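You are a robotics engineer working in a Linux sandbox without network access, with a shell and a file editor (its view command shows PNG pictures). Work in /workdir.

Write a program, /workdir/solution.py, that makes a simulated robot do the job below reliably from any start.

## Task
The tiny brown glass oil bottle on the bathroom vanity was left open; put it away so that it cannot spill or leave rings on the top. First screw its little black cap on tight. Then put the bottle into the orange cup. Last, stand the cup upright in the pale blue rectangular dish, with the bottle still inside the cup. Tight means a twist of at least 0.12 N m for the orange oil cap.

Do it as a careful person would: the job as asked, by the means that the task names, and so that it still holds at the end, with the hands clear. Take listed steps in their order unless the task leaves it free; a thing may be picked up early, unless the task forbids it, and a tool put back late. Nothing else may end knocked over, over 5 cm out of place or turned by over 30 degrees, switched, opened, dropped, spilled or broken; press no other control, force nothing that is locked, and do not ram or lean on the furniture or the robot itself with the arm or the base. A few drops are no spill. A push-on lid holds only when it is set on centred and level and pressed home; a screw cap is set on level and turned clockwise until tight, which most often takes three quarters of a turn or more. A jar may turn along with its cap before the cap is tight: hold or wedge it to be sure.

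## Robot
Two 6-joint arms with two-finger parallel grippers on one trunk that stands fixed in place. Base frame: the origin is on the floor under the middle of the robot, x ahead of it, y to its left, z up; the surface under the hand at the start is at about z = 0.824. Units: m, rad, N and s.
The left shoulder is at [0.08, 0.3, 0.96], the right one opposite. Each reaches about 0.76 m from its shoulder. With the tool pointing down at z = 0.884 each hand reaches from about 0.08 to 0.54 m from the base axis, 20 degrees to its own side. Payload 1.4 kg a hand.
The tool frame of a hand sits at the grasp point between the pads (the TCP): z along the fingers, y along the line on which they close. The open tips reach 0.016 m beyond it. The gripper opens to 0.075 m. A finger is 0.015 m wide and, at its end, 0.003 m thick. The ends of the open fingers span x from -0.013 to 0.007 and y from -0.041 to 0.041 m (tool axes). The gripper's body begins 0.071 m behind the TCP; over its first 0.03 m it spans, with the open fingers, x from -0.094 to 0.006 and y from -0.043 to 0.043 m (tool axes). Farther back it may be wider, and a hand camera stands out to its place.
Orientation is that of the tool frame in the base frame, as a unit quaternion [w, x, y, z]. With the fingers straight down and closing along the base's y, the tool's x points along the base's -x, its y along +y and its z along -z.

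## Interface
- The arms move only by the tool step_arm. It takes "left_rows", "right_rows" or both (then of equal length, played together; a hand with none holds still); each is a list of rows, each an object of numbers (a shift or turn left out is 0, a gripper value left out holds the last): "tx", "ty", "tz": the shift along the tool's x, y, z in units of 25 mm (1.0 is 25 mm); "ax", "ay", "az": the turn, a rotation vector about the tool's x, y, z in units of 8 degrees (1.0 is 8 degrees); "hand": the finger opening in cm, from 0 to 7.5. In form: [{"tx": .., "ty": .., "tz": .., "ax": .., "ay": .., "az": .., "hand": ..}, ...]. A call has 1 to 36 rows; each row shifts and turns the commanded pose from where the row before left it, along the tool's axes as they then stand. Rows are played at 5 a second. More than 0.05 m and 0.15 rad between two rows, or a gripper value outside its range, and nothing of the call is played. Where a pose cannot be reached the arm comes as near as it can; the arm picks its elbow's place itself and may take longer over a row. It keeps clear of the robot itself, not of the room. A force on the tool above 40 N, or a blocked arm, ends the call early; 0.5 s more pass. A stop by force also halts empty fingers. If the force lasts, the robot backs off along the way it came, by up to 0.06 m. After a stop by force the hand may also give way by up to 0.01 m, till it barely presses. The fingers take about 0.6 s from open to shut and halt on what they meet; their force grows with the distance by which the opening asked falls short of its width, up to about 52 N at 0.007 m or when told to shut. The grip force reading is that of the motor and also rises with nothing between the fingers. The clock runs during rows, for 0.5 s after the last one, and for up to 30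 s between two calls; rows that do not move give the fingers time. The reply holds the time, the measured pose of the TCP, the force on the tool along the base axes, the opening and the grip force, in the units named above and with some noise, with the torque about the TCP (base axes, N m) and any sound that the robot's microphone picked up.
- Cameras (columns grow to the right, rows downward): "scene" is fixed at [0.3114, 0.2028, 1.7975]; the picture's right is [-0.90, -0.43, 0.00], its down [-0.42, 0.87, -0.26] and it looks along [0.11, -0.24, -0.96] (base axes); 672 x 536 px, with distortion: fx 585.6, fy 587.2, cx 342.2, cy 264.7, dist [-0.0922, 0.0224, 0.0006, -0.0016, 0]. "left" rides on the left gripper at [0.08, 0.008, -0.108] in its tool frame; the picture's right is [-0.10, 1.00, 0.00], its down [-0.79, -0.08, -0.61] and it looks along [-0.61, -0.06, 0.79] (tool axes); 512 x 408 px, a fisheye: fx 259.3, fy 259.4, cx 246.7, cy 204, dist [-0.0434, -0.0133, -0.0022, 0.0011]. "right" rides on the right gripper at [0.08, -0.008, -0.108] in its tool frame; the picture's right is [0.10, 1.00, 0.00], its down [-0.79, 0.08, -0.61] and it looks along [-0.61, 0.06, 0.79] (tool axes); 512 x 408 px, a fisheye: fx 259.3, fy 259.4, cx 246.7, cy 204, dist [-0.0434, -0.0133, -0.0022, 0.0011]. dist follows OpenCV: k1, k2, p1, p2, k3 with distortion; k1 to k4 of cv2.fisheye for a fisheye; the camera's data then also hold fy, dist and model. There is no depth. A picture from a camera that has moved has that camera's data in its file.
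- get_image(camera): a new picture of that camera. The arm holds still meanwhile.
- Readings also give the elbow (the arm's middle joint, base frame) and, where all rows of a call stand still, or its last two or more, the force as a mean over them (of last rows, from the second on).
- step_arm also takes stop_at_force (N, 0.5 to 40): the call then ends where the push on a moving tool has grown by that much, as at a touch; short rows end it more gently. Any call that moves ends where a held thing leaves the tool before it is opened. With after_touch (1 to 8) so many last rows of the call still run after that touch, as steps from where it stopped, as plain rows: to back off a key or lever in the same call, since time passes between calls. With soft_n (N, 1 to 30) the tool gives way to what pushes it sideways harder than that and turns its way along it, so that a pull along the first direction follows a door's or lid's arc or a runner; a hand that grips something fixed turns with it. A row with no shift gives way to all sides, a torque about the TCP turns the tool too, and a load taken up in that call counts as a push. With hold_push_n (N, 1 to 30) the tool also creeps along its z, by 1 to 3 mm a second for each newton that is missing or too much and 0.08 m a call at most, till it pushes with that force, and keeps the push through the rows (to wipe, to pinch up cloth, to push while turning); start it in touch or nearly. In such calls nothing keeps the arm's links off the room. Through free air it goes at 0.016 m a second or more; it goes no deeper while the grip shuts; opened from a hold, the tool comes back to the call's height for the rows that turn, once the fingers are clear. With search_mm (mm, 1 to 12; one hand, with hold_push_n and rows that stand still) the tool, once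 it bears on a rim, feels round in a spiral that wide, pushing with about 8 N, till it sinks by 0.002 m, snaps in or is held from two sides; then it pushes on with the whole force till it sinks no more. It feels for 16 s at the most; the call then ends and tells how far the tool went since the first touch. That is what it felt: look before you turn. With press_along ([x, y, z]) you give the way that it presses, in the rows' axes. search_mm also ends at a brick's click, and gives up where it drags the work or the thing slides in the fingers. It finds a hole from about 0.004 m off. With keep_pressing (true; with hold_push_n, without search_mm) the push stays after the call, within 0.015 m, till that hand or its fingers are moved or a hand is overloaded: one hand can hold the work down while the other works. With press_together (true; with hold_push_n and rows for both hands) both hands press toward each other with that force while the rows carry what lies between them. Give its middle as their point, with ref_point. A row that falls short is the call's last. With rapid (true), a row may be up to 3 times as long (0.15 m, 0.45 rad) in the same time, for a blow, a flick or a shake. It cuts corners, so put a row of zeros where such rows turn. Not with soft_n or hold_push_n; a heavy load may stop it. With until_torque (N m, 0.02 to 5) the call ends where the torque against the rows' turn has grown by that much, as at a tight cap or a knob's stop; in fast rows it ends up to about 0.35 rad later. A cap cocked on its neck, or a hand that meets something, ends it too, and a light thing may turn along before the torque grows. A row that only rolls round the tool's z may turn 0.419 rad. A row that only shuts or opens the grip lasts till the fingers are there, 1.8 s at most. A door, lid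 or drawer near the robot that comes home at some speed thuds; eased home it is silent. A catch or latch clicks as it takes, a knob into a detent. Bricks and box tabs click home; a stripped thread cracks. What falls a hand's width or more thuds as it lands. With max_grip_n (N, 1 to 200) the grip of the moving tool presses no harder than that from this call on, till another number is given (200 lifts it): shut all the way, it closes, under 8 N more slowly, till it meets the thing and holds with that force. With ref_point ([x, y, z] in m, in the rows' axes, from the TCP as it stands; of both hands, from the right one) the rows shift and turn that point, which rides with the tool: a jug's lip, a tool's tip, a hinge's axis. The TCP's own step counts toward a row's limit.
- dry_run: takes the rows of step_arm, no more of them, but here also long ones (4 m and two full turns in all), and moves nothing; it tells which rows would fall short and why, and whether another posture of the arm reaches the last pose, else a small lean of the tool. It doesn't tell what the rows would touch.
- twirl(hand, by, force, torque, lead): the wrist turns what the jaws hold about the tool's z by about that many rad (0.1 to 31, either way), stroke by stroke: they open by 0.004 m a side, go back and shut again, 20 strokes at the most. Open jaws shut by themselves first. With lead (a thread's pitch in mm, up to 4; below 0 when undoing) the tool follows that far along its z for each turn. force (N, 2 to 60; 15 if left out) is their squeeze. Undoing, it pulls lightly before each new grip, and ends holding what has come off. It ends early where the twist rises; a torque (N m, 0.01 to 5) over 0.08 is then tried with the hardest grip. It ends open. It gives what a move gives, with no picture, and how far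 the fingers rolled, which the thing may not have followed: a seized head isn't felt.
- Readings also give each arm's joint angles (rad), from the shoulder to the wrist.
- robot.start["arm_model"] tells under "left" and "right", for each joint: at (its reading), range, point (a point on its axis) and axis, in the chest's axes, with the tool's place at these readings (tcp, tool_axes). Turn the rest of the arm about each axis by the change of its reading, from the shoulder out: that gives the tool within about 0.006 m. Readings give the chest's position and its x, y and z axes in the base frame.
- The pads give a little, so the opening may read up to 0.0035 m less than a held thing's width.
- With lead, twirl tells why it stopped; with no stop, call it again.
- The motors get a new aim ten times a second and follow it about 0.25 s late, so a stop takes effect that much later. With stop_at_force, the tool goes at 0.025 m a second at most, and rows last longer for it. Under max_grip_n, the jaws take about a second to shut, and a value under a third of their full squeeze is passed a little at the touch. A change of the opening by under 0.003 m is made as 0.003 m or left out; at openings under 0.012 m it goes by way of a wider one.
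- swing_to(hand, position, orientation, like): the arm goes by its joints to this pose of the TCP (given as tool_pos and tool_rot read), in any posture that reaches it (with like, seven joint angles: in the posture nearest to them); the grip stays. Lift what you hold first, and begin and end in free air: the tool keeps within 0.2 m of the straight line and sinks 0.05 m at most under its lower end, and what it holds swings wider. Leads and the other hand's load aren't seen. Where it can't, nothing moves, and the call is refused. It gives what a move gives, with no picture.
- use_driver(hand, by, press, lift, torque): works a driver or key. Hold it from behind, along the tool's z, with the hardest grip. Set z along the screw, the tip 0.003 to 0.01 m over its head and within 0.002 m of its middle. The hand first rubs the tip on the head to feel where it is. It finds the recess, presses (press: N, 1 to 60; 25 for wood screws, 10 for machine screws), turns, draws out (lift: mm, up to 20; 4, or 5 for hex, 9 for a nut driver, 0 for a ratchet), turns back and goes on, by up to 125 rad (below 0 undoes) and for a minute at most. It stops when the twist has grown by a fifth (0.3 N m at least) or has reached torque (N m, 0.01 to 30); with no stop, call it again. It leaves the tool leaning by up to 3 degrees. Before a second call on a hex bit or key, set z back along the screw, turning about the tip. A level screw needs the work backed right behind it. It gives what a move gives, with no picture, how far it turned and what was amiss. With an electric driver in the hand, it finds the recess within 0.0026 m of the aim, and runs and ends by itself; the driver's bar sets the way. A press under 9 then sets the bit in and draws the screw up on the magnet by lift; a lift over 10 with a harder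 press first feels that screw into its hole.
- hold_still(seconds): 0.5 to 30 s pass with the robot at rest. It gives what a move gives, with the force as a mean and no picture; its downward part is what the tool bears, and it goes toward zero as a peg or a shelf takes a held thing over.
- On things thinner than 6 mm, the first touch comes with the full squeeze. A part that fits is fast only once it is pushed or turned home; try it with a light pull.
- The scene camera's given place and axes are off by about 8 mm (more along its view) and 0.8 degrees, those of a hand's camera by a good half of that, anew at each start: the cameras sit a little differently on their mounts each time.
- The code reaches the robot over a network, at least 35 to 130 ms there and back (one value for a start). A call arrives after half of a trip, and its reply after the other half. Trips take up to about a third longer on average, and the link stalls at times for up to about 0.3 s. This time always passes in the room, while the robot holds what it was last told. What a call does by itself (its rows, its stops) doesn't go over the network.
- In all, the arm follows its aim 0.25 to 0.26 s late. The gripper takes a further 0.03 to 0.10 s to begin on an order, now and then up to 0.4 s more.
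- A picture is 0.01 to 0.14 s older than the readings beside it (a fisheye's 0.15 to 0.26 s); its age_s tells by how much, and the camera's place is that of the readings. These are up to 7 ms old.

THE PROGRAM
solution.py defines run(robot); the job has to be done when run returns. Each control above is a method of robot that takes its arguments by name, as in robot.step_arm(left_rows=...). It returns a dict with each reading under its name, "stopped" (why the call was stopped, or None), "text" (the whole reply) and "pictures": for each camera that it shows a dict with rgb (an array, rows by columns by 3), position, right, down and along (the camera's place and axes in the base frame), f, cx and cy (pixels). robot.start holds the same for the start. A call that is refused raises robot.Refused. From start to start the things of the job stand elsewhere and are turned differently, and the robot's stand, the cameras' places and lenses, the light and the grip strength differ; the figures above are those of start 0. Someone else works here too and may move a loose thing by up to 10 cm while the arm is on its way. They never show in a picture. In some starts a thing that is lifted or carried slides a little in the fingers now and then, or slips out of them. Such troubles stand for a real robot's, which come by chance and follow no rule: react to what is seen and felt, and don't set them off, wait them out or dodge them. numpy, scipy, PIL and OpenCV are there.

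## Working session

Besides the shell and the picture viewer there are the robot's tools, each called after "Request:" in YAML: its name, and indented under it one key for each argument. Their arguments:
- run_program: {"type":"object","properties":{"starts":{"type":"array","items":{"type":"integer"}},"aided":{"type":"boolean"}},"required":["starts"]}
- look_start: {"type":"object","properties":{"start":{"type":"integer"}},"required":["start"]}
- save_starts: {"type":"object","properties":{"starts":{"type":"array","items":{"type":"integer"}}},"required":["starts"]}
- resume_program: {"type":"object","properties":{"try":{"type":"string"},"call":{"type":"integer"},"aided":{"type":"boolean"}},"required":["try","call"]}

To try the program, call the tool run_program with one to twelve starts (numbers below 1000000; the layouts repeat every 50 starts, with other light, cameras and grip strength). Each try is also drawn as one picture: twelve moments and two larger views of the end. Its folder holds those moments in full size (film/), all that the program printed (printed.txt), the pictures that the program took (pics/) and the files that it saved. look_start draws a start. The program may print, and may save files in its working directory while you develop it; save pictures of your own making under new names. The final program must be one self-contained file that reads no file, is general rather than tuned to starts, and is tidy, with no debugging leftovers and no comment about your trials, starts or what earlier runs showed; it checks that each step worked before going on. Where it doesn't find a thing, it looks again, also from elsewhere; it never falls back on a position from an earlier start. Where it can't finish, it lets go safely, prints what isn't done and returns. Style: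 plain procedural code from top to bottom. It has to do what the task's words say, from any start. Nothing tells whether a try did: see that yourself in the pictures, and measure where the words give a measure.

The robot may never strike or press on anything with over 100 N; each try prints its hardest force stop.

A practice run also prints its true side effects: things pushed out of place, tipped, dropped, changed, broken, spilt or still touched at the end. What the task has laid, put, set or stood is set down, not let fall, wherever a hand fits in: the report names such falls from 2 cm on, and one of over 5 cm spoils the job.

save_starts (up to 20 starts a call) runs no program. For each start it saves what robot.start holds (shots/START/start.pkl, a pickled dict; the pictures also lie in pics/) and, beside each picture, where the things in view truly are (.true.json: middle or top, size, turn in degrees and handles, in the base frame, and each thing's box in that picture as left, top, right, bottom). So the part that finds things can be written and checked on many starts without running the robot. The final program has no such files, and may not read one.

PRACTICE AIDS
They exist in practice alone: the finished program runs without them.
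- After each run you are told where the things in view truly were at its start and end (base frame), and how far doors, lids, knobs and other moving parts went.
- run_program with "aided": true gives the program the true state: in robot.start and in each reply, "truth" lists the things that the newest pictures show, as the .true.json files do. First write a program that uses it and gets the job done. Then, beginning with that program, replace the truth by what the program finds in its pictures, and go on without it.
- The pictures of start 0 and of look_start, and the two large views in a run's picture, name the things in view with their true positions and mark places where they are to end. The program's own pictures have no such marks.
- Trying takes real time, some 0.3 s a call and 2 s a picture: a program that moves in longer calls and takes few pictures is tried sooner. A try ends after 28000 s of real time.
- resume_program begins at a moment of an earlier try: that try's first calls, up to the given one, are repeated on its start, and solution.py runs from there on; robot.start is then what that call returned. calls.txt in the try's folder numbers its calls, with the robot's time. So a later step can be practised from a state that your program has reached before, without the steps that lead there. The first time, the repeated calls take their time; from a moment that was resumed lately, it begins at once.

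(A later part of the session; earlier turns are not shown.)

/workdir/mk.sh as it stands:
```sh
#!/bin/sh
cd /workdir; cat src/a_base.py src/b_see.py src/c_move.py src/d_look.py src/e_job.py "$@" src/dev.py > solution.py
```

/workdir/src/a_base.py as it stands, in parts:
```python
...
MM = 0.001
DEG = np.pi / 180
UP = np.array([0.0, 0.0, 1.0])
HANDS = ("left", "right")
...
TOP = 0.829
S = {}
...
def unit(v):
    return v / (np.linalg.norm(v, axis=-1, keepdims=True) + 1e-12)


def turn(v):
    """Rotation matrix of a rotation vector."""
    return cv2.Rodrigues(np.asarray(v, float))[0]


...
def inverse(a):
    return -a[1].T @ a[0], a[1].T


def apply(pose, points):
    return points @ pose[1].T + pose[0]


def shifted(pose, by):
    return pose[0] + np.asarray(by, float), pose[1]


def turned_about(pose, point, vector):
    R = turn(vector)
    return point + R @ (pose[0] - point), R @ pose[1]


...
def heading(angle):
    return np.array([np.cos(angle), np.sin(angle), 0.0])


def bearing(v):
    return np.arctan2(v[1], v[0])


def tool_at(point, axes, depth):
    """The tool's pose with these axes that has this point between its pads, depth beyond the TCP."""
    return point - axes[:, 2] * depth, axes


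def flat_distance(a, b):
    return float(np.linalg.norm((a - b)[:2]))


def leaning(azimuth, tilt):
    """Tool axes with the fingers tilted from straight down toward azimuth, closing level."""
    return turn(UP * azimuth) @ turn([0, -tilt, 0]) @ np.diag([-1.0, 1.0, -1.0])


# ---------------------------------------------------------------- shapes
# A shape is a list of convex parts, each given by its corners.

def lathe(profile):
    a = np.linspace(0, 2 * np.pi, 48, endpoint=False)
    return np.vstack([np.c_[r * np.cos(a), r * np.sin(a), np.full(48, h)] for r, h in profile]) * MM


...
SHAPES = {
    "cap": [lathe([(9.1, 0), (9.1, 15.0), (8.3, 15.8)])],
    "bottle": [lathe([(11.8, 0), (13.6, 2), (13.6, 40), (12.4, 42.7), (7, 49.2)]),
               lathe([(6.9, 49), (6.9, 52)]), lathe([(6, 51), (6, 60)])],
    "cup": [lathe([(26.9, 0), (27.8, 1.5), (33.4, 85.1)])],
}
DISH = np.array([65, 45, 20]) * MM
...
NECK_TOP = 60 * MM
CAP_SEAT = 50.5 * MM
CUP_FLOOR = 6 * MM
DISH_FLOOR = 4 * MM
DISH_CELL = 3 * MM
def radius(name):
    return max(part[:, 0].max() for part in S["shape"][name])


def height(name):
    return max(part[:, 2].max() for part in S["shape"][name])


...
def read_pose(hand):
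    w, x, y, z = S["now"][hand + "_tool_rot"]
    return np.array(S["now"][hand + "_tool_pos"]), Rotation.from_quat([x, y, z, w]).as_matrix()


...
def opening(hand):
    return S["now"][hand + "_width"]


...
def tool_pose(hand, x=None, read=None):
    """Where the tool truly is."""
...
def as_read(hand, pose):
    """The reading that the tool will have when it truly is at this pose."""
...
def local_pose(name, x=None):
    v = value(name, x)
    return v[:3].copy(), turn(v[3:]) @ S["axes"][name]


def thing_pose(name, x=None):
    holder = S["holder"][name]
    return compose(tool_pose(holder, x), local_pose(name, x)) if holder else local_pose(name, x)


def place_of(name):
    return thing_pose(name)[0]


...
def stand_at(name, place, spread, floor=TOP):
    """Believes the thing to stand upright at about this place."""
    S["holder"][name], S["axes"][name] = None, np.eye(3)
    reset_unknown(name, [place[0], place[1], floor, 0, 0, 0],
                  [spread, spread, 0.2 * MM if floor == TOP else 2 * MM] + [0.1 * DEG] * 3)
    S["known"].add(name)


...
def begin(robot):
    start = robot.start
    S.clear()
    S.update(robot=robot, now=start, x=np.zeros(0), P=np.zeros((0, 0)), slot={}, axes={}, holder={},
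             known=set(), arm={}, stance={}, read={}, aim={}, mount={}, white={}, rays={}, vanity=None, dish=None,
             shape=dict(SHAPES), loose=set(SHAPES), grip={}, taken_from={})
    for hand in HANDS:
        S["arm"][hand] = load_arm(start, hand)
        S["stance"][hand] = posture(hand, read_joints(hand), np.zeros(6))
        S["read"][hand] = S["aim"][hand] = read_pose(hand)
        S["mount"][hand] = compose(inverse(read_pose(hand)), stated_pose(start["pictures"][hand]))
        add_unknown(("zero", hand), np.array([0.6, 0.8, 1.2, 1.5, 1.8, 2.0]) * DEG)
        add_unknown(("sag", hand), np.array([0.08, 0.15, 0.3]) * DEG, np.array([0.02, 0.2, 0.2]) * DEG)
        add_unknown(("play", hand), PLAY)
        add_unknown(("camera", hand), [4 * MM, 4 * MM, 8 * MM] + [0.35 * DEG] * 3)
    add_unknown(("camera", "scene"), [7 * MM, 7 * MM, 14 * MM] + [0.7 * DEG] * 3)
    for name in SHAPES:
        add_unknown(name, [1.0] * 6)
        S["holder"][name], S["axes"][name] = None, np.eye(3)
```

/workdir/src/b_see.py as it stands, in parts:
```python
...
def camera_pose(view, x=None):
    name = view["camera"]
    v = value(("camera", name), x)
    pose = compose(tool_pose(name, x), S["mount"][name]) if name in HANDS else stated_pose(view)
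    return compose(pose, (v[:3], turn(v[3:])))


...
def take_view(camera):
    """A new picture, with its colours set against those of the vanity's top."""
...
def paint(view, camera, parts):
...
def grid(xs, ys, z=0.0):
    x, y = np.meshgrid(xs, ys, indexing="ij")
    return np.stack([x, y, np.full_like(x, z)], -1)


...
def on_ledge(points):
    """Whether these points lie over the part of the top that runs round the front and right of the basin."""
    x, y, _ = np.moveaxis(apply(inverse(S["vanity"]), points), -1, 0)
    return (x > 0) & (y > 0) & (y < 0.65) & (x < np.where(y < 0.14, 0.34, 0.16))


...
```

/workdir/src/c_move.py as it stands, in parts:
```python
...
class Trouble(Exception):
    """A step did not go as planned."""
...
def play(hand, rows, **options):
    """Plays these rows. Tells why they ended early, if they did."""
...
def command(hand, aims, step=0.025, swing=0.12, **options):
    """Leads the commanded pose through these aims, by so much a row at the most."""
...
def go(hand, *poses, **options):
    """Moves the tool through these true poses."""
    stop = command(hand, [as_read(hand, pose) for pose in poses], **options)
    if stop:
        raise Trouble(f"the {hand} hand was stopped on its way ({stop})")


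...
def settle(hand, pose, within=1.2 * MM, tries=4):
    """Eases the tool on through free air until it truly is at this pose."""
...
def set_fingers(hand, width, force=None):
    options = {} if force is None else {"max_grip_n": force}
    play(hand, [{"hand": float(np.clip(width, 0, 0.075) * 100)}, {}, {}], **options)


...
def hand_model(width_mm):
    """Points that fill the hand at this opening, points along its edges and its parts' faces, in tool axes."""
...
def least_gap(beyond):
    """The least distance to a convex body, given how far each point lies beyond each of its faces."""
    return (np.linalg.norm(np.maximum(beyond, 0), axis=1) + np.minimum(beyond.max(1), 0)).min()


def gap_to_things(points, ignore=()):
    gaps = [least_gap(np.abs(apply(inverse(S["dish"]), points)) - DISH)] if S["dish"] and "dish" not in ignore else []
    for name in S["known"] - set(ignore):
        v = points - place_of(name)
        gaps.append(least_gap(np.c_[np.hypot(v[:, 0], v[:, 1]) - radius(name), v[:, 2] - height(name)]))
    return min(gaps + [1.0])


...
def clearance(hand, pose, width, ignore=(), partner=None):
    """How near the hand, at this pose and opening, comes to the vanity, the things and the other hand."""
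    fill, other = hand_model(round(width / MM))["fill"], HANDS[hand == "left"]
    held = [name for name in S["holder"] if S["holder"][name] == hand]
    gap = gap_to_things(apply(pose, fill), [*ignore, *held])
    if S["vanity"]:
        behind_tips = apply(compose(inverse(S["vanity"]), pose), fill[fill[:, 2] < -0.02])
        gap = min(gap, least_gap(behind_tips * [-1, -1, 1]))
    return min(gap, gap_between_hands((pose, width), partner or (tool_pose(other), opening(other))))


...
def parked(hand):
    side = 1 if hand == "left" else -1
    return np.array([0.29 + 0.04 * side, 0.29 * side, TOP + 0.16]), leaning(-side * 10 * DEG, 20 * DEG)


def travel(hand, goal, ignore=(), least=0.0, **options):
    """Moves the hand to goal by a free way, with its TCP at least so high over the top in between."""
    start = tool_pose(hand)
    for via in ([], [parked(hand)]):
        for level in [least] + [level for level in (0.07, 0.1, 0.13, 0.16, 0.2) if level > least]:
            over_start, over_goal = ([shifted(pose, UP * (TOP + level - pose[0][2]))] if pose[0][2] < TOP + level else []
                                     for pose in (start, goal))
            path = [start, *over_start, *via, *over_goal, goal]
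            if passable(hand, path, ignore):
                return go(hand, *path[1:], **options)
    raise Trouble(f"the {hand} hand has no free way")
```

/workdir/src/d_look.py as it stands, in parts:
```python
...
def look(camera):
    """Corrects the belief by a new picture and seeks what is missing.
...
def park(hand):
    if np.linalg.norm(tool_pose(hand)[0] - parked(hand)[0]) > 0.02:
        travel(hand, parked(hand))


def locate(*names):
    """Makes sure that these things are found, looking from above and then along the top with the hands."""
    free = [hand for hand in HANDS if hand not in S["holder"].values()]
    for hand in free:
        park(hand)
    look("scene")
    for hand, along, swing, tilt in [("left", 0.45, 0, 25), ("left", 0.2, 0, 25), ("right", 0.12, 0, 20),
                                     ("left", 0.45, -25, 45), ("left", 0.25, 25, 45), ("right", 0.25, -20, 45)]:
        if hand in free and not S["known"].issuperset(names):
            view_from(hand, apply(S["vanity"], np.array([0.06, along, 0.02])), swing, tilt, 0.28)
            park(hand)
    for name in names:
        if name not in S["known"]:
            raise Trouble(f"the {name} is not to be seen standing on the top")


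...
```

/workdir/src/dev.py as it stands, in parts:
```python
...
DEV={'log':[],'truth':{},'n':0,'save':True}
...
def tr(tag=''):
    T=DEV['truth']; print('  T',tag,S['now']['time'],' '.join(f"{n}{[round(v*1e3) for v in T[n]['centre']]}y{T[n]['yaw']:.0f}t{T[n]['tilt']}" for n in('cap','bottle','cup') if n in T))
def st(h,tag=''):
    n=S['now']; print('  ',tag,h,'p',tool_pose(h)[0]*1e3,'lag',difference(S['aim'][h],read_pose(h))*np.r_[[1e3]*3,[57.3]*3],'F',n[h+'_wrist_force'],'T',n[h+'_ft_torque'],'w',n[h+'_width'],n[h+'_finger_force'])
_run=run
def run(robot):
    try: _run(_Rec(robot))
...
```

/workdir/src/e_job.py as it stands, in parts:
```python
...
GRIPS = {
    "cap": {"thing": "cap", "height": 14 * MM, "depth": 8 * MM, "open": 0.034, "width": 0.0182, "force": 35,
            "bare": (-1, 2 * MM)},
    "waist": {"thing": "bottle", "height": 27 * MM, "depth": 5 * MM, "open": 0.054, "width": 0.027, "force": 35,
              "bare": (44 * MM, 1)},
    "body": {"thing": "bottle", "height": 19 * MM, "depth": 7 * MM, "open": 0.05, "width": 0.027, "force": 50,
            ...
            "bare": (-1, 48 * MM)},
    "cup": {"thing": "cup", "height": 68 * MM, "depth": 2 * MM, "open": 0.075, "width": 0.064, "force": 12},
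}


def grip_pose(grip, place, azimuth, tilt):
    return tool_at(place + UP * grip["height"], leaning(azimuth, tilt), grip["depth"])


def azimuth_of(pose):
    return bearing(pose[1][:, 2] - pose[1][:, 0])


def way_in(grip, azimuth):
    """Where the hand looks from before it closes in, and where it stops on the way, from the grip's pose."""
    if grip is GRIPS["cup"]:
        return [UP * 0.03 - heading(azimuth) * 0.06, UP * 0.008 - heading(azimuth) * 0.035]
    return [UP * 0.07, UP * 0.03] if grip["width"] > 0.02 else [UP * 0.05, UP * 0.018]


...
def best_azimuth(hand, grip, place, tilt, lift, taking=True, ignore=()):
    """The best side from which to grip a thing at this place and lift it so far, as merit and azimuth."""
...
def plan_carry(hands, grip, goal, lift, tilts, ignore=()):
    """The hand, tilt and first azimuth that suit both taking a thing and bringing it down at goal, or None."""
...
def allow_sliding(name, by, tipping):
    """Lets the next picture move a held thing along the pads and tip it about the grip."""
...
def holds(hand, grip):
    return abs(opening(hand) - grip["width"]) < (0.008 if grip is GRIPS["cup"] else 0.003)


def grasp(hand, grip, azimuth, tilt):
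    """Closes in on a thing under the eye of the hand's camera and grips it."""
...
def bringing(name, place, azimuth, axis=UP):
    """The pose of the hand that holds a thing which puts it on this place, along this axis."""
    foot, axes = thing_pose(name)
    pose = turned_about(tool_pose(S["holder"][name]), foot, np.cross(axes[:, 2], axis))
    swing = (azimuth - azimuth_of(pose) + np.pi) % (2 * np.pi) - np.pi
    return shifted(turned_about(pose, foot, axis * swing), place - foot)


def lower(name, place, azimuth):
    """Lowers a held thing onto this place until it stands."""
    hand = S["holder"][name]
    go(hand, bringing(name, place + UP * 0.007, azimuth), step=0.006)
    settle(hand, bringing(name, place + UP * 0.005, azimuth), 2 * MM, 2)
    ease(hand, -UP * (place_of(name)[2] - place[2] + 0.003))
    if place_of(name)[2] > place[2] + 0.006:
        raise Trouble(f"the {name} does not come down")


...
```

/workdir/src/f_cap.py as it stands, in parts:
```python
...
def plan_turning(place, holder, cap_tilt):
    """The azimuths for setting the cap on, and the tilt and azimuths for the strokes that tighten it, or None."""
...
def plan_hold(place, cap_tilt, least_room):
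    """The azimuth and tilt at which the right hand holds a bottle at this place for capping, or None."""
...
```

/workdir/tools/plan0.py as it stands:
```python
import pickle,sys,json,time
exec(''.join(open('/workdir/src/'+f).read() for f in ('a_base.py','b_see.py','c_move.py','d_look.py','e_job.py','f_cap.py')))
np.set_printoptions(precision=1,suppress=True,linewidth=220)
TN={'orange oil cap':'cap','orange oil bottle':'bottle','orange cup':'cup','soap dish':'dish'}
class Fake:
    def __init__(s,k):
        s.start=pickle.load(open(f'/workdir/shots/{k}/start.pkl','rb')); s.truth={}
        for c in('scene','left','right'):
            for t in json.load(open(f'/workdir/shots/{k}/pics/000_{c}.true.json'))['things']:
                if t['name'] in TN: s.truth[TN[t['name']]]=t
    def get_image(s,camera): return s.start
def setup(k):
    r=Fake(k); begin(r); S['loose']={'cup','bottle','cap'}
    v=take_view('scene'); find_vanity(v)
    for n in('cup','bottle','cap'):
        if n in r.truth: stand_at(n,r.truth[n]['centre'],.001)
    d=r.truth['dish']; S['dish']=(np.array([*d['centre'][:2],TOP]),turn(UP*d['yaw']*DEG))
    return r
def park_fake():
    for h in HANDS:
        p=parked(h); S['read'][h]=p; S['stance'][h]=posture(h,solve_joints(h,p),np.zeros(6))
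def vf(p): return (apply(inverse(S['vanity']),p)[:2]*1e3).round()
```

```bash
cd /workdir && cp -r src src_bak2 && python3 - <<'E'
import re
def sub(f,a,b):
    s=open(f).read(); assert s.count(a)==1,(f,a,s.count(a)); open(f,'w').write(s.replace(a,b))
sub('src/a_base.py','DISH_FLOOR = 4 * MM','DISH_FLOOR = 7 * MM')
sub('src/a_base.py','CUP_FLOOR = 6 * MM','CUP_FLOOR = 6 * MM\nCUP_MOUTH = 31.5 * MM')
sub('src/a_base.py','shape=dict(SHAPES), loose=set(SHAPES), grip={}, taken_from={})','shape=dict(SHAPES), loose=set(SHAPES), grip={}, taken_from={}, done=set(), turned=0.0)')
sub('src/c_move.py','''    held = [name for name in S["holder"] if S["holder"][name] == hand]
    gap = gap_to_things(apply(pose, fill), [*ignore, *held])
''','''    held = [name for name in S["holder"] if S["holder"][name] == hand]
    load = [apply(local_pose(name), S["shape"][name][0][::2]) for name in held]
    gap = gap_to_things(apply(pose, np.vstack([fill, *load])), [*ignore, *held])
''')
sub('src/c_move.py','''    for via in ([], [parked(hand)]):
''','''    aside = parked(hand)[0], leaning(azimuth_of(parked(hand)), tilt_of(start))
    for via in ([], [aside if hand in S["grip"] else parked(hand)]):
''')
sub('src/e_job.py','''def azimuth_of(pose):
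    return bearing(pose[1][:, 2] - pose[1][:, 0])


''','')
sub('src/a_base.py','''    return turn(UP * azimuth) @ turn([0, -tilt, 0]) @ np.diag([-1.0, 1.0, -1.0])
''','''    return turn(UP * azimuth) @ turn([0, -tilt, 0]) @ np.diag([-1.0, 1.0, -1.0])


def azimuth_of(pose):
    return bearing(pose[1][:, 2] - pose[1][:, 0])


def tilt_of(pose):
    return np.arccos(-pose[1][2, 2])
''')
sub('src/d_look.py','''    look("scene")
    for hand, along''','''    S["known"] -= S["loose"].intersection(names) - look("scene")[0]
    for hand, along''')
s=open('src/e_job.py').read()
s=s[:s.index('def lower(')]+'''def check_load(hand):
    """Makes sure that the hand still holds its thing, and sees how that now sits in the fingers."""
    grip = S["grip"][hand]
    if not holds(hand, grip):
        raise Trouble(f"the {grip['thing']} has slipped out")
    allow_sliding(grip["thing"], 3 * MM, 4 * DEG)
    return look(hand)


def pick_up(hands, grip, goal, lift, tilts, ignore=()):
    """Grips a thing in a way that also suits its goal. Gives the hand that has it."""
    plan = plan_carry(hands, grip, goal, lift, tilts, ignore)
    if not plan:
        raise Trouble(f"no hand can take the {grip['thing']} where it has to go")
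    hand, tilt, azimuth = plan
    grasp(hand, grip, azimuth, tilt)
    return hand


def raise_to(hand, lift):
    """Lifts what the hand holds straight up, until its foot is so high over the top."""
    missing = TOP + lift - place_of(S["grip"][hand]["thing"])[2]
    if missing > 0.003:
        go(hand, shifted(tool_pose(hand), UP * missing), step=0.008)


def carry(hand, place, lift, ignore=()):
    """Carries what the hand holds, upright and so high over the top, to this place."""
    grip = S["grip"][hand]
    raise_to(hand, lift)
    check_load(hand)
    azimuth = best_azimuth(hand, grip, place, tilt_of(tool_pose(hand)), lift, False, ignore)[1]
    travel(hand, bringing(grip["thing"], np.r_[place[:2], TOP + lift], azimuth), step=0.012, swing=0.06)
    check_load(hand)


def lower(hand, place):
    """Lowers what the hand holds onto this place until it stands."""
    name, azimuth = S["grip"][hand]["thing"], azimuth_of(tool_pose(hand))
    go(hand, bringing(name, place + UP * 0.008, azimuth), step=0.006)
    settle(hand, bringing(name, place + UP * 0.006, azimuth), 2 * MM, 2)
    ease(hand, -UP * (place_of(name)[2] - place[2] + 0.003))
    if place_of(name)[2] > place[2] + 0.006:
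        raise Trouble(f"the {name} does not come down")


def release(hand, floor=TOP):
    """Opens the fingers on a thing that stands, and draws the hand back."""
    grip, pose = S["grip"].pop(hand), tool_pose(hand)
    place = place_of(grip["thing"])
    set_fingers(hand, grip["open"])
    stand_at(grip["thing"], place, 3 * MM, floor)
    S["loose"].add(grip["thing"])
    go(hand, *[shifted(pose, offset) for offset in way_in(grip, azimuth_of(pose))[::-1]], step=0.008)


def shift_thing(grip, goal, tilts):
    """Stands a thing elsewhere on the top, keeping it just above the top on the way."""
    hand = pick_up(HANDS, grip, goal, LOW, tilts)
    carry(hand, goal, LOW)
    lower(hand, goal)
    release(hand)
    look(hand)
    park(hand)


def front_places(name, depths):
    """Places along the top's front, the nearest to this thing first, and the gap that it would have there."""
    places = apply(S["vanity"], grid(depths, np.arange(0.05, 0.42, 0.02))).reshape(-1, 3)
    return [(place, gap_to_things(place[None], [name]) - radius(name))
            for place in sorted(places, key=lambda place: flat_distance(place, place_of(name)))]


def move_cup_aside():
    start = place_of("cup")
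    places = [(min(gap, 0.065) - 0.1 * flat_distance(place, start), place) for place, gap in front_places("cup", [0.045])
              if flat_distance(place, start) > 0.025]
    shift_thing(GRIPS["cup"], max(places, key=lambda entry: entry[0])[1], CUP_TILTS)


'''
s=s.replace('''"cup": {"thing": "cup", "height": 68 * MM, "depth": 2 * MM, "open": 0.075, "width": 0.064, "force": 12},
}
''','''"cup": {"thing": "cup", "height": 68 * MM, "depth": 2 * MM, "open": 0.075, "width": 0.064, "force": 12},
}
CAP_TILTS = (30, 35, 40, 45, 50, 55)
WAIST_TILTS = (40, 30, 50, 20)
TOP_TILTS = (25, 30, 35, 40, 45, 50)
CUP_TILTS = (45, 50, 55, 60, 40, 65, 30)
LOW = 0.012
''')
open('src/e_job.py','w').write(s)
s=open('src/f_cap.py').read().rstrip()+'''


def hold_bottle(cap_tilt):
    """Has the right hand hold the bottle, after bringing that to the front if need be."""
    plan = plan_hold(place_of("bottle"), cap_tilt, 0.009)
    if not plan:
        places = [place for depth in (0.035, 0.026, 0.02) for place, gap in front_places("bottle", [depth]) if gap > 0.02]
        goal = next((place for place in places if plan_hold(place, cap_tilt, 0.012)), None)
        if goal is None:
            move_cup_aside()
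            raise Trouble("there was no room to hold the bottle")
        shift_thing(GRIPS["waist"], goal, WAIST_TILTS)
        plan = plan_hold(place_of("bottle"), cap_tilt, 0.007)
    if not plan:
        raise Trouble("the bottle cannot be held where it stands")
    grasp("right", GRIPS["body"], *plan)
    look("right")
    return plan_turning(place_of("bottle"), (grip_pose(GRIPS["body"], place_of("bottle"), *plan), opening("right")), cap_tilt)


def cap_from_neck():
    """Where the cap's mouth is from the top of the neck."""
    return place_of("cap") - apply(thing_pose("bottle"), UP * NECK_TOP)


def seat_cap(azimuth):
    """Brings the cap over the neck under both hands' cameras and lets it down; where it meets the rim, tries beside it."""
    def hovering(offset):
        bottle = thing_pose("bottle")
        return bringing("cap", apply(bottle, UP * NECK_TOP) + offset, azimuth, bottle[1][:, 2])

    travel("left", hovering(UP * 0.035), least=0.11, step=0.018)
    check_load("left")
    offsets = grid(*[np.arange(-5, 5.1, 0.25) * MM] * 2)
    odds = 1 / (1 + (np.linalg.norm(offsets, axis=-1) / (2 * MM)) ** 2) ** 2
    for peck in range(16):
        if peck % 4 == 0:
            settle("left", hovering(UP * 0.02), 2 * MM, 2)
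            allow_sliding("bottle", 1 * MM, 1.5 * DEG)
            check_load("left")
            look("right")
        offset = offsets[np.unravel_index(np.argmax(gaussian_filter(odds, 3)), odds.shape)]
        settle("left", hovering(offset + UP * 0.005), 0.8 * MM)
        tried = cap_from_neck() * [1, 1, 0]
        ease("left", (offset - tried) / 2 - UP * (cap_from_neck()[2] + 0.0035))
        if cap_from_neck()[2] < -0.001:
            ease("left", -UP * 0.0045)
            if cap_from_neck()[2] < -0.0035:
                return
        odds *= 1 - 0.7 * np.exp(-(np.linalg.norm(offsets - (offset + tried) / 2, axis=-1) / (1.2 * MM)) ** 2)
        ease("left", UP * (TOP + NECK_TOP + 0.007 - tool_pose("left")[0][2] + (tool_pose("left")[0] - place_of("cap"))[2] + 0.003))
    raise Trouble("the cap does not go over the neck")


def twist_cap(angle, limit):
    """Turns the cap clockwise while pressing it down, then opens the fingers. Tells whether the twist rose to limit."""
    start, (foot, axes) = tool_pose("left"), thing_pose("bottle")
    aims = [shifted(as_read("left", turned_about(start, foot, -axes[:, 2] * part)), -UP * 0.003)
            for part in np.linspace(0, angle, 5)[1:]]
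    stop = command("left", aims, swing=0.05, until_torque=limit)
    twist = (S["now"]["left_ft_torque"][2] - S["now"]["right_ft_torque"][2]) / 2
    S["turned"] += azimuth_of(start) - azimuth_of(tool_pose("left"))
    set_fingers("left", GRIPS["top"]["open"])
    return "torque" in (stop or "") or twist > 0.24


def put_cap_on():
    locate("cup", "bottle", "cap")
    if not plan_carry(["left"], GRIPS["cap"], None, 0.11, CAP_TILTS):
        move_cup_aside()
        locate("cup", "bottle", "cap")
    plan = plan_carry(["left"], GRIPS["cap"], None, 0.11, CAP_TILTS)
    if not plan:
        raise Trouble("the cap is out of reach")
    _, tilt, azimuth = plan
    turning = hold_bottle(tilt)
    if not turning:
        raise Trouble("there is no room to turn the cap")
    grasp("left", GRIPS["cap"], azimuth, tilt)
    raise_to("left", 0.02)
    check_load("left")
    setting = turning[0]
    seat_cap(setting[0])
    twist_cap(setting[0] - setting[-1], 0.15)
    del S["grip"]["left"]
    S["holder"]["cap"] = None
    S["known"].discard("cap")
    S["shape"]["bottle"] = SHAPES["bottle"][:1] + [SHAPES["cap"][0] + UP * CAP_SEAT]
    S["turning"] = turning


def tighten_cap():
    """Turns the cap stroke by stroke until three strokes in a row meet its stop."""
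    top = GRIPS["top"]
    if "right" not in S["grip"]:
        locate("cup", "bottle")
        S["turning"] = hold_bottle(30 * DEG)
        set_fingers("left", top["open"])
        travel("left", shifted(grip_pose(top, place_of("bottle"), S["turning"][2][-1], S["turning"][1]), UP * 0.035))
        look("left")
    _, tilt, azimuths = S["turning"]
    stops = 0
    for _ in range(24):
        point = apply(thing_pose("bottle"), UP * top["height"])
        present = azimuth_of(tool_pose("left"))
        way = [tool_at(point, leaning(azimuth, tilt), top["depth"]) for azimuth in azimuths[::-1]
               if azimuth > present - 4 * DEG or azimuth == azimuths[0]]
        go("left", *way, swing=0.14)
        settle("left", way[-1])
        set_fingers("left", 0, top["force"])
        if not (holds("left", top) and holds("right", GRIPS["body"])):
            raise Trouble("the fingers did not close on the cap")
        stops = stops + 1 if twist_cap(azimuths[0] - azimuths[-1], 0.25 if stops else 0.15) else 0
        if stops == 3:
            break
    go("left", shifted(tool_pose("left"), UP * 0.04), step=0.008)
    park("left")
    release("right")
    if stops < 3 or S["turned"] < 120 * DEG:
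        raise Trouble("the cap does not run down its thread to the stop")


'''
open('src/f_cap.py','w').write(s)
open('src/g_run.py','w').write('''# ---------------------------------------------------------------- putting it away

def room_in_cup(pose, width):
    """How near the fingers, at this pose and opening, come to the cup's wall from inside."""
    v = apply(pose, hand_model(round(width / MM))["edges"]) - place_of("cup")
    wall = CUP_MOUTH - 0.066 * np.maximum(height("cup") - v[:, 2], 0)
    return least_gap(np.c_[wall - np.hypot(v[:, 0], v[:, 1]), v[:, 2] - height("cup")])


def place_in_cup(azimuth):
    """The place on the cup's floor that leaves the most room for the fingers that hold the bottle."""
    places = [place_of("cup") + UP * CUP_FLOOR + heading(azimuth) * ahead * MM for ahead in range(9)]
    return max(places, key=lambda place: room_in_cup(bringing("bottle", place, azimuth), GRIPS["top"]["open"]))


def bottle_shows_in_cup(view):
    """Whether something dark stands within the cup's rim, in a picture from above."""
    rim = place_of("cup") + lathe([(0.8 * CUP_MOUTH / MM, height("cup") / MM)])
    inside = paint(view, camera_pose(view), [rim]) > 0
    level = view["colour"].max(-1)[inside]
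    return np.mean(level < 0.55 * np.percentile(level, 75)) > 0.04


def put_bottle_in_cup():
    locate("cup", "bottle")
    lift = height("cup") + 0.015
    hand = pick_up(HANDS, GRIPS["top"], place_of("cup") + UP * CUP_FLOOR, lift, TOP_TILTS, ["cup"])
    beside = place_of("cup") + unit(place_of("bottle") - place_of("cup")) * 0.08
    if flat_distance(place_of("bottle"), place_of("cup")) > 0.11 and on_ledge(beside):
        carry(hand, beside, LOW)
    for _ in range(3):
        carry(hand, place_of("cup"), lift, ["cup"])
        look("scene")
        seen, moved = look(hand)
        if "cup" in seen and flat_distance(place_of("bottle"), place_of("cup")) < 0.012:
            break
    else:
        raise Trouble("the cup is not under the bottle")
    azimuth = azimuth_of(tool_pose(hand))
    settle(hand, bringing("bottle", place_of("cup") + UP * (lift - 0.005), azimuth), 2 * MM, 2)
    for level in (0.06, 0.03):
        pose = bringing("bottle", place_in_cup(azimuth) + UP * level, azimuth)
        go(hand, pose, step=0.005)
        settle(hand, pose, 2 * MM, 2)
        check_load(hand)
    lower(hand, place_in_cup(azimuth))
    release(hand, TOP + CUP_FLOOR)
    S["known"].discard("bottle")
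    S["loose"].discard("bottle")
    locate("cup")
    if not bottle_shows_in_cup(take_view("scene")):
        S["loose"].add("bottle")
        raise Trouble("the bottle is not in the cup")


def put_cup_in_dish():
    cup, lift = GRIPS["cup"], DISH[2] + 0.016
    locate("cup")
    if not S["dish"]:
        raise Trouble("the dish is not to be seen")
    halfway = next(place for place, gap in sorted(front_places("cup", [0.05]), key=lambda entry: flat_distance(entry[0], S["dish"][0]))
                   if gap > 0.03 and apply(inverse(S["vanity"]), place)[1] > 0.14)
    if not plan_carry(HANDS, cup, S["dish"][0] + UP * DISH_FLOOR, lift, CUP_TILTS):
        shift_thing(cup, halfway, CUP_TILTS)
    hand = pick_up(HANDS, cup, S["dish"][0] + UP * DISH_FLOOR, lift, CUP_TILTS)
    if flat_distance(place_of("cup"), S["dish"][0]) > flat_distance(halfway, S["dish"][0]) + 0.03:
        carry(hand, halfway, LOW)
    for _ in range(3):
        look("scene")
        if flat_distance(place_of("cup"), S["dish"][0]) < 0.015:
            break
        carry(hand, S["dish"][0] + UP * DISH_FLOOR, lift)
    else:
        raise Trouble("the dish is not under the cup")
    lower(hand, S["dish"][0] + UP * DISH_FLOOR)
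    release(hand, TOP + DISH_FLOOR)
    locate("cup")
    if np.any(np.abs(apply(inverse(S["dish"]), place_of("cup")))[:2] > DISH[:2] - 0.028):
        raise Trouble("the cup is not in the dish")
    if not bottle_shows_in_cup(take_view("scene")):
        raise Trouble("the bottle is not in the cup")


# ---------------------------------------------------------------- the job

def let_go(hand):
    """Stands what the hand holds back where it came from, and takes the hand out of the way."""
    grip = S["grip"].get(hand)
    if grip:
        name = grip["thing"]
        play(hand, [{}] * 4)
        if holds(hand, grip):
            home = S["taken_from"][name][0]
            if np.linalg.norm(place_of(name) - home) > 0.012 and grip is not GRIPS["body"]:
                raise_to(hand, 0.1)
                carry(hand, home, 0.1)
                lower(hand, home)
            release(hand)
        else:
            del S["grip"][hand]
            S["holder"][name] = None
            S["known"].discard(name)
            S["loose"].add(name)
    if tool_pose(hand)[0][2] < TOP + 0.11:
        set_fingers(hand, max(opening(hand), grip["open"] if grip else 0.03))
        command(hand, [shifted(read_pose(hand), UP * 0.05)], step=0.008)
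    park(hand)


def run(robot):
    begin(robot)
    steps = [("the things are not found", survey), ("the cap is not on the bottle", put_cap_on),
             ("the cap is not tight", tighten_cap), ("the bottle is not in the cup", put_bottle_in_cup),
             ("the cup is not in the dish", put_cup_in_dish)]
    for i, (_, step) in enumerate(steps):
        for attempt in range(5):
            try:
                step()
                break
            except (Trouble, robot.Refused) as trouble:
                print("trouble:", trouble)
                for hand in HANDS:
                    let_go(hand)
        else:
            print("not done:", "; ".join(missing for missing, _ in steps[i:]))
            return
    print("done: the capped bottle stands in the cup, and the cup in the dish")
''')
open('mk.sh','w').write('''#!/bin/sh
cd /workdir; cat src/a_base.py src/b_see.py src/c_move.py src/d_look.py src/e_job.py src/f_cap.py src/g_run.py "$@" src/dev.py > solution.py
''')
s=open('src/dev.py').read()
s=s.replace("_run=run\n",'''def _trace(name,after=None):
    f=globals()[name]
    def g(*a,**k):
        show=[(np.round(x,3).tolist() if isinstance(x,(np.ndarray,float)) else [n for n in GRIPS if GRIPS[n] is x][0] if isinstance(x,dict) else x) for x in a]
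        print(f"> {name} {show} call {len(DEV['log'])-1} t={S['now']['time']:.0f}")
        o=f(*a,**k)
        if after: after(o,*a)
        return o
    globals()[name]=g
def rel(tag=''):
    r=cap_from_neck(); T=DEV['truth']; b=thing_pose('bottle'); c=thing_pose('cap')
    if 'cap' in T and 'bottle' in T: print('  ',tag,'rel',(r*1e3).round(1),'centres',((apply(c,UP*.008)-apply(b,UP*.0295))*1e3).round(1),'TRUE',(np.array(T['cap']['centre'])-T['bottle']['centre'])*1e3,T['cap']['tilt'],T['bottle']['tilt'],S['now']['left_wrist_force'])
_ease=ease
def ease(hand,shift,twist=0*UP):
    _ease(hand,shift,twist)
    if S['holder']['cap']=='left' and S['holder']['bottle'] and np.linalg.norm(cap_from_neck())<.03: rel('ease %.1f'%(shift[2]*1e3))
def _tw(o,*a):
    n=S['now']; T=DEV['truth']; print('     twist',o,'turned %.0f'%(S['turned']/DEG),*[f"{k} y{T[k]['yaw']} t{T[k]['tilt']} {T[k]['centre']}" for k in('cap','bottle') if k in T],[r[2]['left_ft_torque'][2] for r in DEV['log'][-2:-1]],[r[2]['right_ft_torque'][2] for r in DEV['log'][-2:-1]])
for _n in('survey','put_cap_on','tighten_cap','put_bottle_in_cup','put_cup_in_dish','let_go','shift_thing','move_cup_aside','seat_cap','carry','locate'): _trace(_n)
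_trace('grasp',lambda o,h,*a:(st(h),tr())); _trace('lower',lambda o,h,*a:(st(h),tr())); _trace('release',lambda o,*a:tr()); _trace('twist_cap',_tw)
_trace('hold_bottle',lambda o,*a:print('   turning',o and [np.round(np.array(v)/DEG) for v in o]))
_run=run
''')
open('src/dev.py','w').write(s)
E
sed -i "s/'e_job.py','f_cap.py'/'e_job.py','f_cap.py','g_run.py'/" tools/plan0.py; ./mk.sh; python3 -c "import solution"
```

```text
(no output)
```

Request:
run_program:
  starts: [12]
  aided: true

```text
start 12: the program ran to its end; ended at 379 s after 185 calls; force stops 0; side effects: none; picture: runs/016_start12/film.png
truly, at the start (base frame, m): orange oil bottle middle [0.388, -0.002, 0.858], turned 43.0 degrees; orange cup middle [0.503, 0.081, 0.872], turned -47.0 degrees; soap dish middle [0.45, -0.136, 0.839], turned 46.0 degrees; curling iron middle [0.508, -0.355, 0.843], turned -45.0 degrees; hair dryer cord middle [0.432, -0.401, 0.927]; coil hair tie middle [0.401, -0.394, 0.974], turned 35.0 degrees; curling iron clamp middle [0.542, -0.389, 0.861], turned to -0.0 degrees (shut 0.0, open 20.0); curling iron cord middle [0.525, -0.306, 0.719]; water spray trigger middle [0.607, -0.275, 0.96], turned to -0.0 degrees (shut 0.0, open 22.0); fuchsia lipstick middle [0.378, -0.449, 0.995], turned -45.0 degrees; glass ring dish middle [0.453, -0.445, 0.985], turned -45.0 degrees; water spray bottle middle [0.636, -0.291, 0.917], turned -120.0 degrees; fuchsia lipstick cap middle [0.378, -0.449, 1.02], turned -45.0 degrees; orange oil cap middle [0.643, 0.205, 0.837], turned -45.0 degrees; coil hair tie middle [0.393, -0.495, 0.974], turned -5.0 degrees; toilet flush lever middle [0.439, -0.482, 0.728], turned to -0.0 degrees (shut 0.0, open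 32.0)
truly, at the end (base frame, m): orange oil bottle middle [0.459, -0.145, 0.867], turned 44.0 degrees; orange cup middle [0.453, -0.139, 0.877], turned -66.0 degrees; soap dish middle [0.45, -0.136, 0.839], turned 46.0 degrees; coil hair tie middle [0.401, -0.394, 0.974], turned 35.0 degrees; fuchsia lipstick middle [0.378, -0.449, 0.995], turned -45.0 degrees; fuchsia lipstick cap middle [0.378, -0.449, 1.02], turned -45.0 degrees; hair dryer cord middle [0.432, -0.401, 0.927]; curling iron switch middle [0.465, -0.312, 0.866], slid to 0.0 (shut 0.0, open 0.012); coil hair tie middle [0.393, -0.495, 0.974], turned -5.0 degrees; glass ring dish middle [0.453, -0.445, 0.985], turned -45.0 degrees; orange oil cap middle [0.459, -0.145, 0.896], turned -136.0 degrees; curling iron middle [0.508, -0.355, 0.843], turned -45.0 degrees; black claw clip middle [0.444, -0.535, 0.989], turned -30.0 degrees; black claw clip jaw middle [0.433, -0.554, 0.985], turned to -0.0 degrees (shut 0.0, open 45.0); curling iron clamp middle [0.542, -0.389, 0.861], turned to -0.0 degrees (shut 0.0, open 20.0); coil hair tie middle [0.503, -0.503, 0.974], turned -45.0 degrees
truly, parts that move: curling iron clamp turns from 0 (shut) to 20 (open) degrees: -0 at the start, -0 to -0 on the way, -0 at the end; water spray trigger turns from 0 (shut) to 22 (open) degrees: -0 at the start, -0 to -0 on the way, -0 at the end; toilet flush lever turns from 0 (shut) to 32 (open) degrees: -0 at the start, -0 to -0 on the way, -0 at the end; curling iron switch slides from 0 (shut) to 12 (open) mm: 0 at the start, 0 to 0 on the way, 0 at the end; black claw clip jaw turns from 0 (shut) to 45 (open) degrees: -0 at the start, -0 to -0 on the way, -0 at the end; hair dryer switch slides from 0 (shut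) to 18 (open) mm: 0 at the start, 0 to 0 on the way, 0 at the end; sink stopper slides from 0 (shut) to 6 (open) mm: 0 at the start, 0 to 0 on the way, 0 at the end; beard wash pump slides from 0 (shut) to 14 (open) mm: -0 at the start, -0 to -0 on the way, -0 at the end
   search left cup [500.4   77.79 829.  ] 0.46
 pic38 left fingers:0.78/0.75 cup:0.31/0.87! |  bottle[-7.4 -0.3  0.2]t0/6 cup[-4.8 -2.1 -0.3]t0/0 0.1s
   search left cup [498.96  79.19 829.  ] 0.41
> lower ['left', [0.503, 0.077, 0.835]] call 145 t=310
    left p [500.73  77.09 902.95] lag [-0.81  0.98 -1.97  0.39  0.32  0.08] F [-3.6, 2.7, -0.8] T [0.02, -0.02, -0.04] w 0.0182 40.8
  T  318.6 cap[509, 78, 892]y-117t6 bottle[512, 77, 864]y62t6 cup[505, 79, 872]y-47t0
> release ['left', 0.835] call 148 t=319
  T  322.3 cap[513, 75, 891]y-118t0 bottle[513, 75, 862]y62t0 cup[505, 79, 872]y-47t0
> locate ['cup'] call 150 t=322
 pic39 scene cup:0.69/1.00 |   cup[-6.8 -0.2 -0.3]t0/0 0.1s
> put_cup_in_dish [] call 153 t=326
> locate ['cup'] call 153 t=326
 pic40 scene cup:0.68/1.00 |   cup[-6.8 -0.2 -0.3]t0/0 0.1s
> grasp ['right', 'cup', 0.713, 0.785] call 154 t=326
 pic41 right fingers:0.98/1.00 cup:0.95/1.00 |   cup[-6.9 -0.5 -0.3]t0/0 0.1s
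 pic42 scene cup:0.88/0.61 |   cup[-6.9 -0.5 -0.3]t0/0 0.1s
 pic43 right fingers:0.97/1.00 cup:0.76/1.00 |   cup[-7.  -0.7 -0.3]t0/0 0.1s
 pic44 right fingers:0.98/0.89 cup:0.72/0.89 |   cup[-7.  -0.8 -0.3]t0/0 0.1s
    right p [496.94  77.5  899.68] lag [-0.    0.06 -0.42 -0.14  0.12  0.17] F [-1.0, -0.5, -0.4] T [0.01, -0.04, -0.01] w 0.0667 13.9
  T  349.0 cap[513, 77, 891]y-118t0 bottle[513, 77, 863]y62t0 cup[504, 81, 872]y-48t0
> carry ['right', [0.435, 0.006, 0.829], 0.012] call 166 t=349
 pic45 right fingers:0.96/0.72 cup:0.73/0.80 |   cup[-7.2 -1.7  0.5]t0/1 0.1s
 pic46 right fingers:1.00/0.72 cup:0.79/0.79 |   cup[-6.8 -1.6  2. ]t3/3 0.1s
 pic47 scene  |   cup[-6.8 -1.6  2. ]t3/3 0.0s
> carry ['right', [0.447, -0.141, 0.836], 0.036] call 171 t=353
 pic48 right fingers:1.00/0.72 cup:0.89/0.79 |   cup[-6.6 -1.5  1.8]t4/4 0.1s
 pic49 right fingers:0.89/0.71 cup:0.86/0.78 |   cup[-6.8 -1.6  0.9]t2/1 0.1s
 pic50 scene  |   cup[-6.8 -1.6  1.9]t2/1 0.0s
> lower ['right', [0.447, -0.141, 0.836]] call 176 t=359
    right p [ 445.51 -142.44  905.37] lag [-1.72 -0.42 -1.3  -0.18  0.58  0.01] F [-0.6, 0.5, -0.4] T [0.01, -0.04, -0.02] w 0.0667 13.4
  T  371.5 cap[459, -145, 896]y-136t1 bottle[459, -145, 868]y44t1 cup[453, -139, 877]y-66t1
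> release ['right', 0.836] call 180 t=372
  T  375.7 cap[459, -145, 896]y-136t0 bottle[459, -145, 867]y44t0 cup[453, -139, 877]y-66t0
> locate ['cup'] call 182 t=376
 pic51 scene cup:0.63/1.00 |   cup[-5.4 -2.2  1.2]t0/0 0.1s
done: the capped bottle stands in the cup, and the cup in the dish
```

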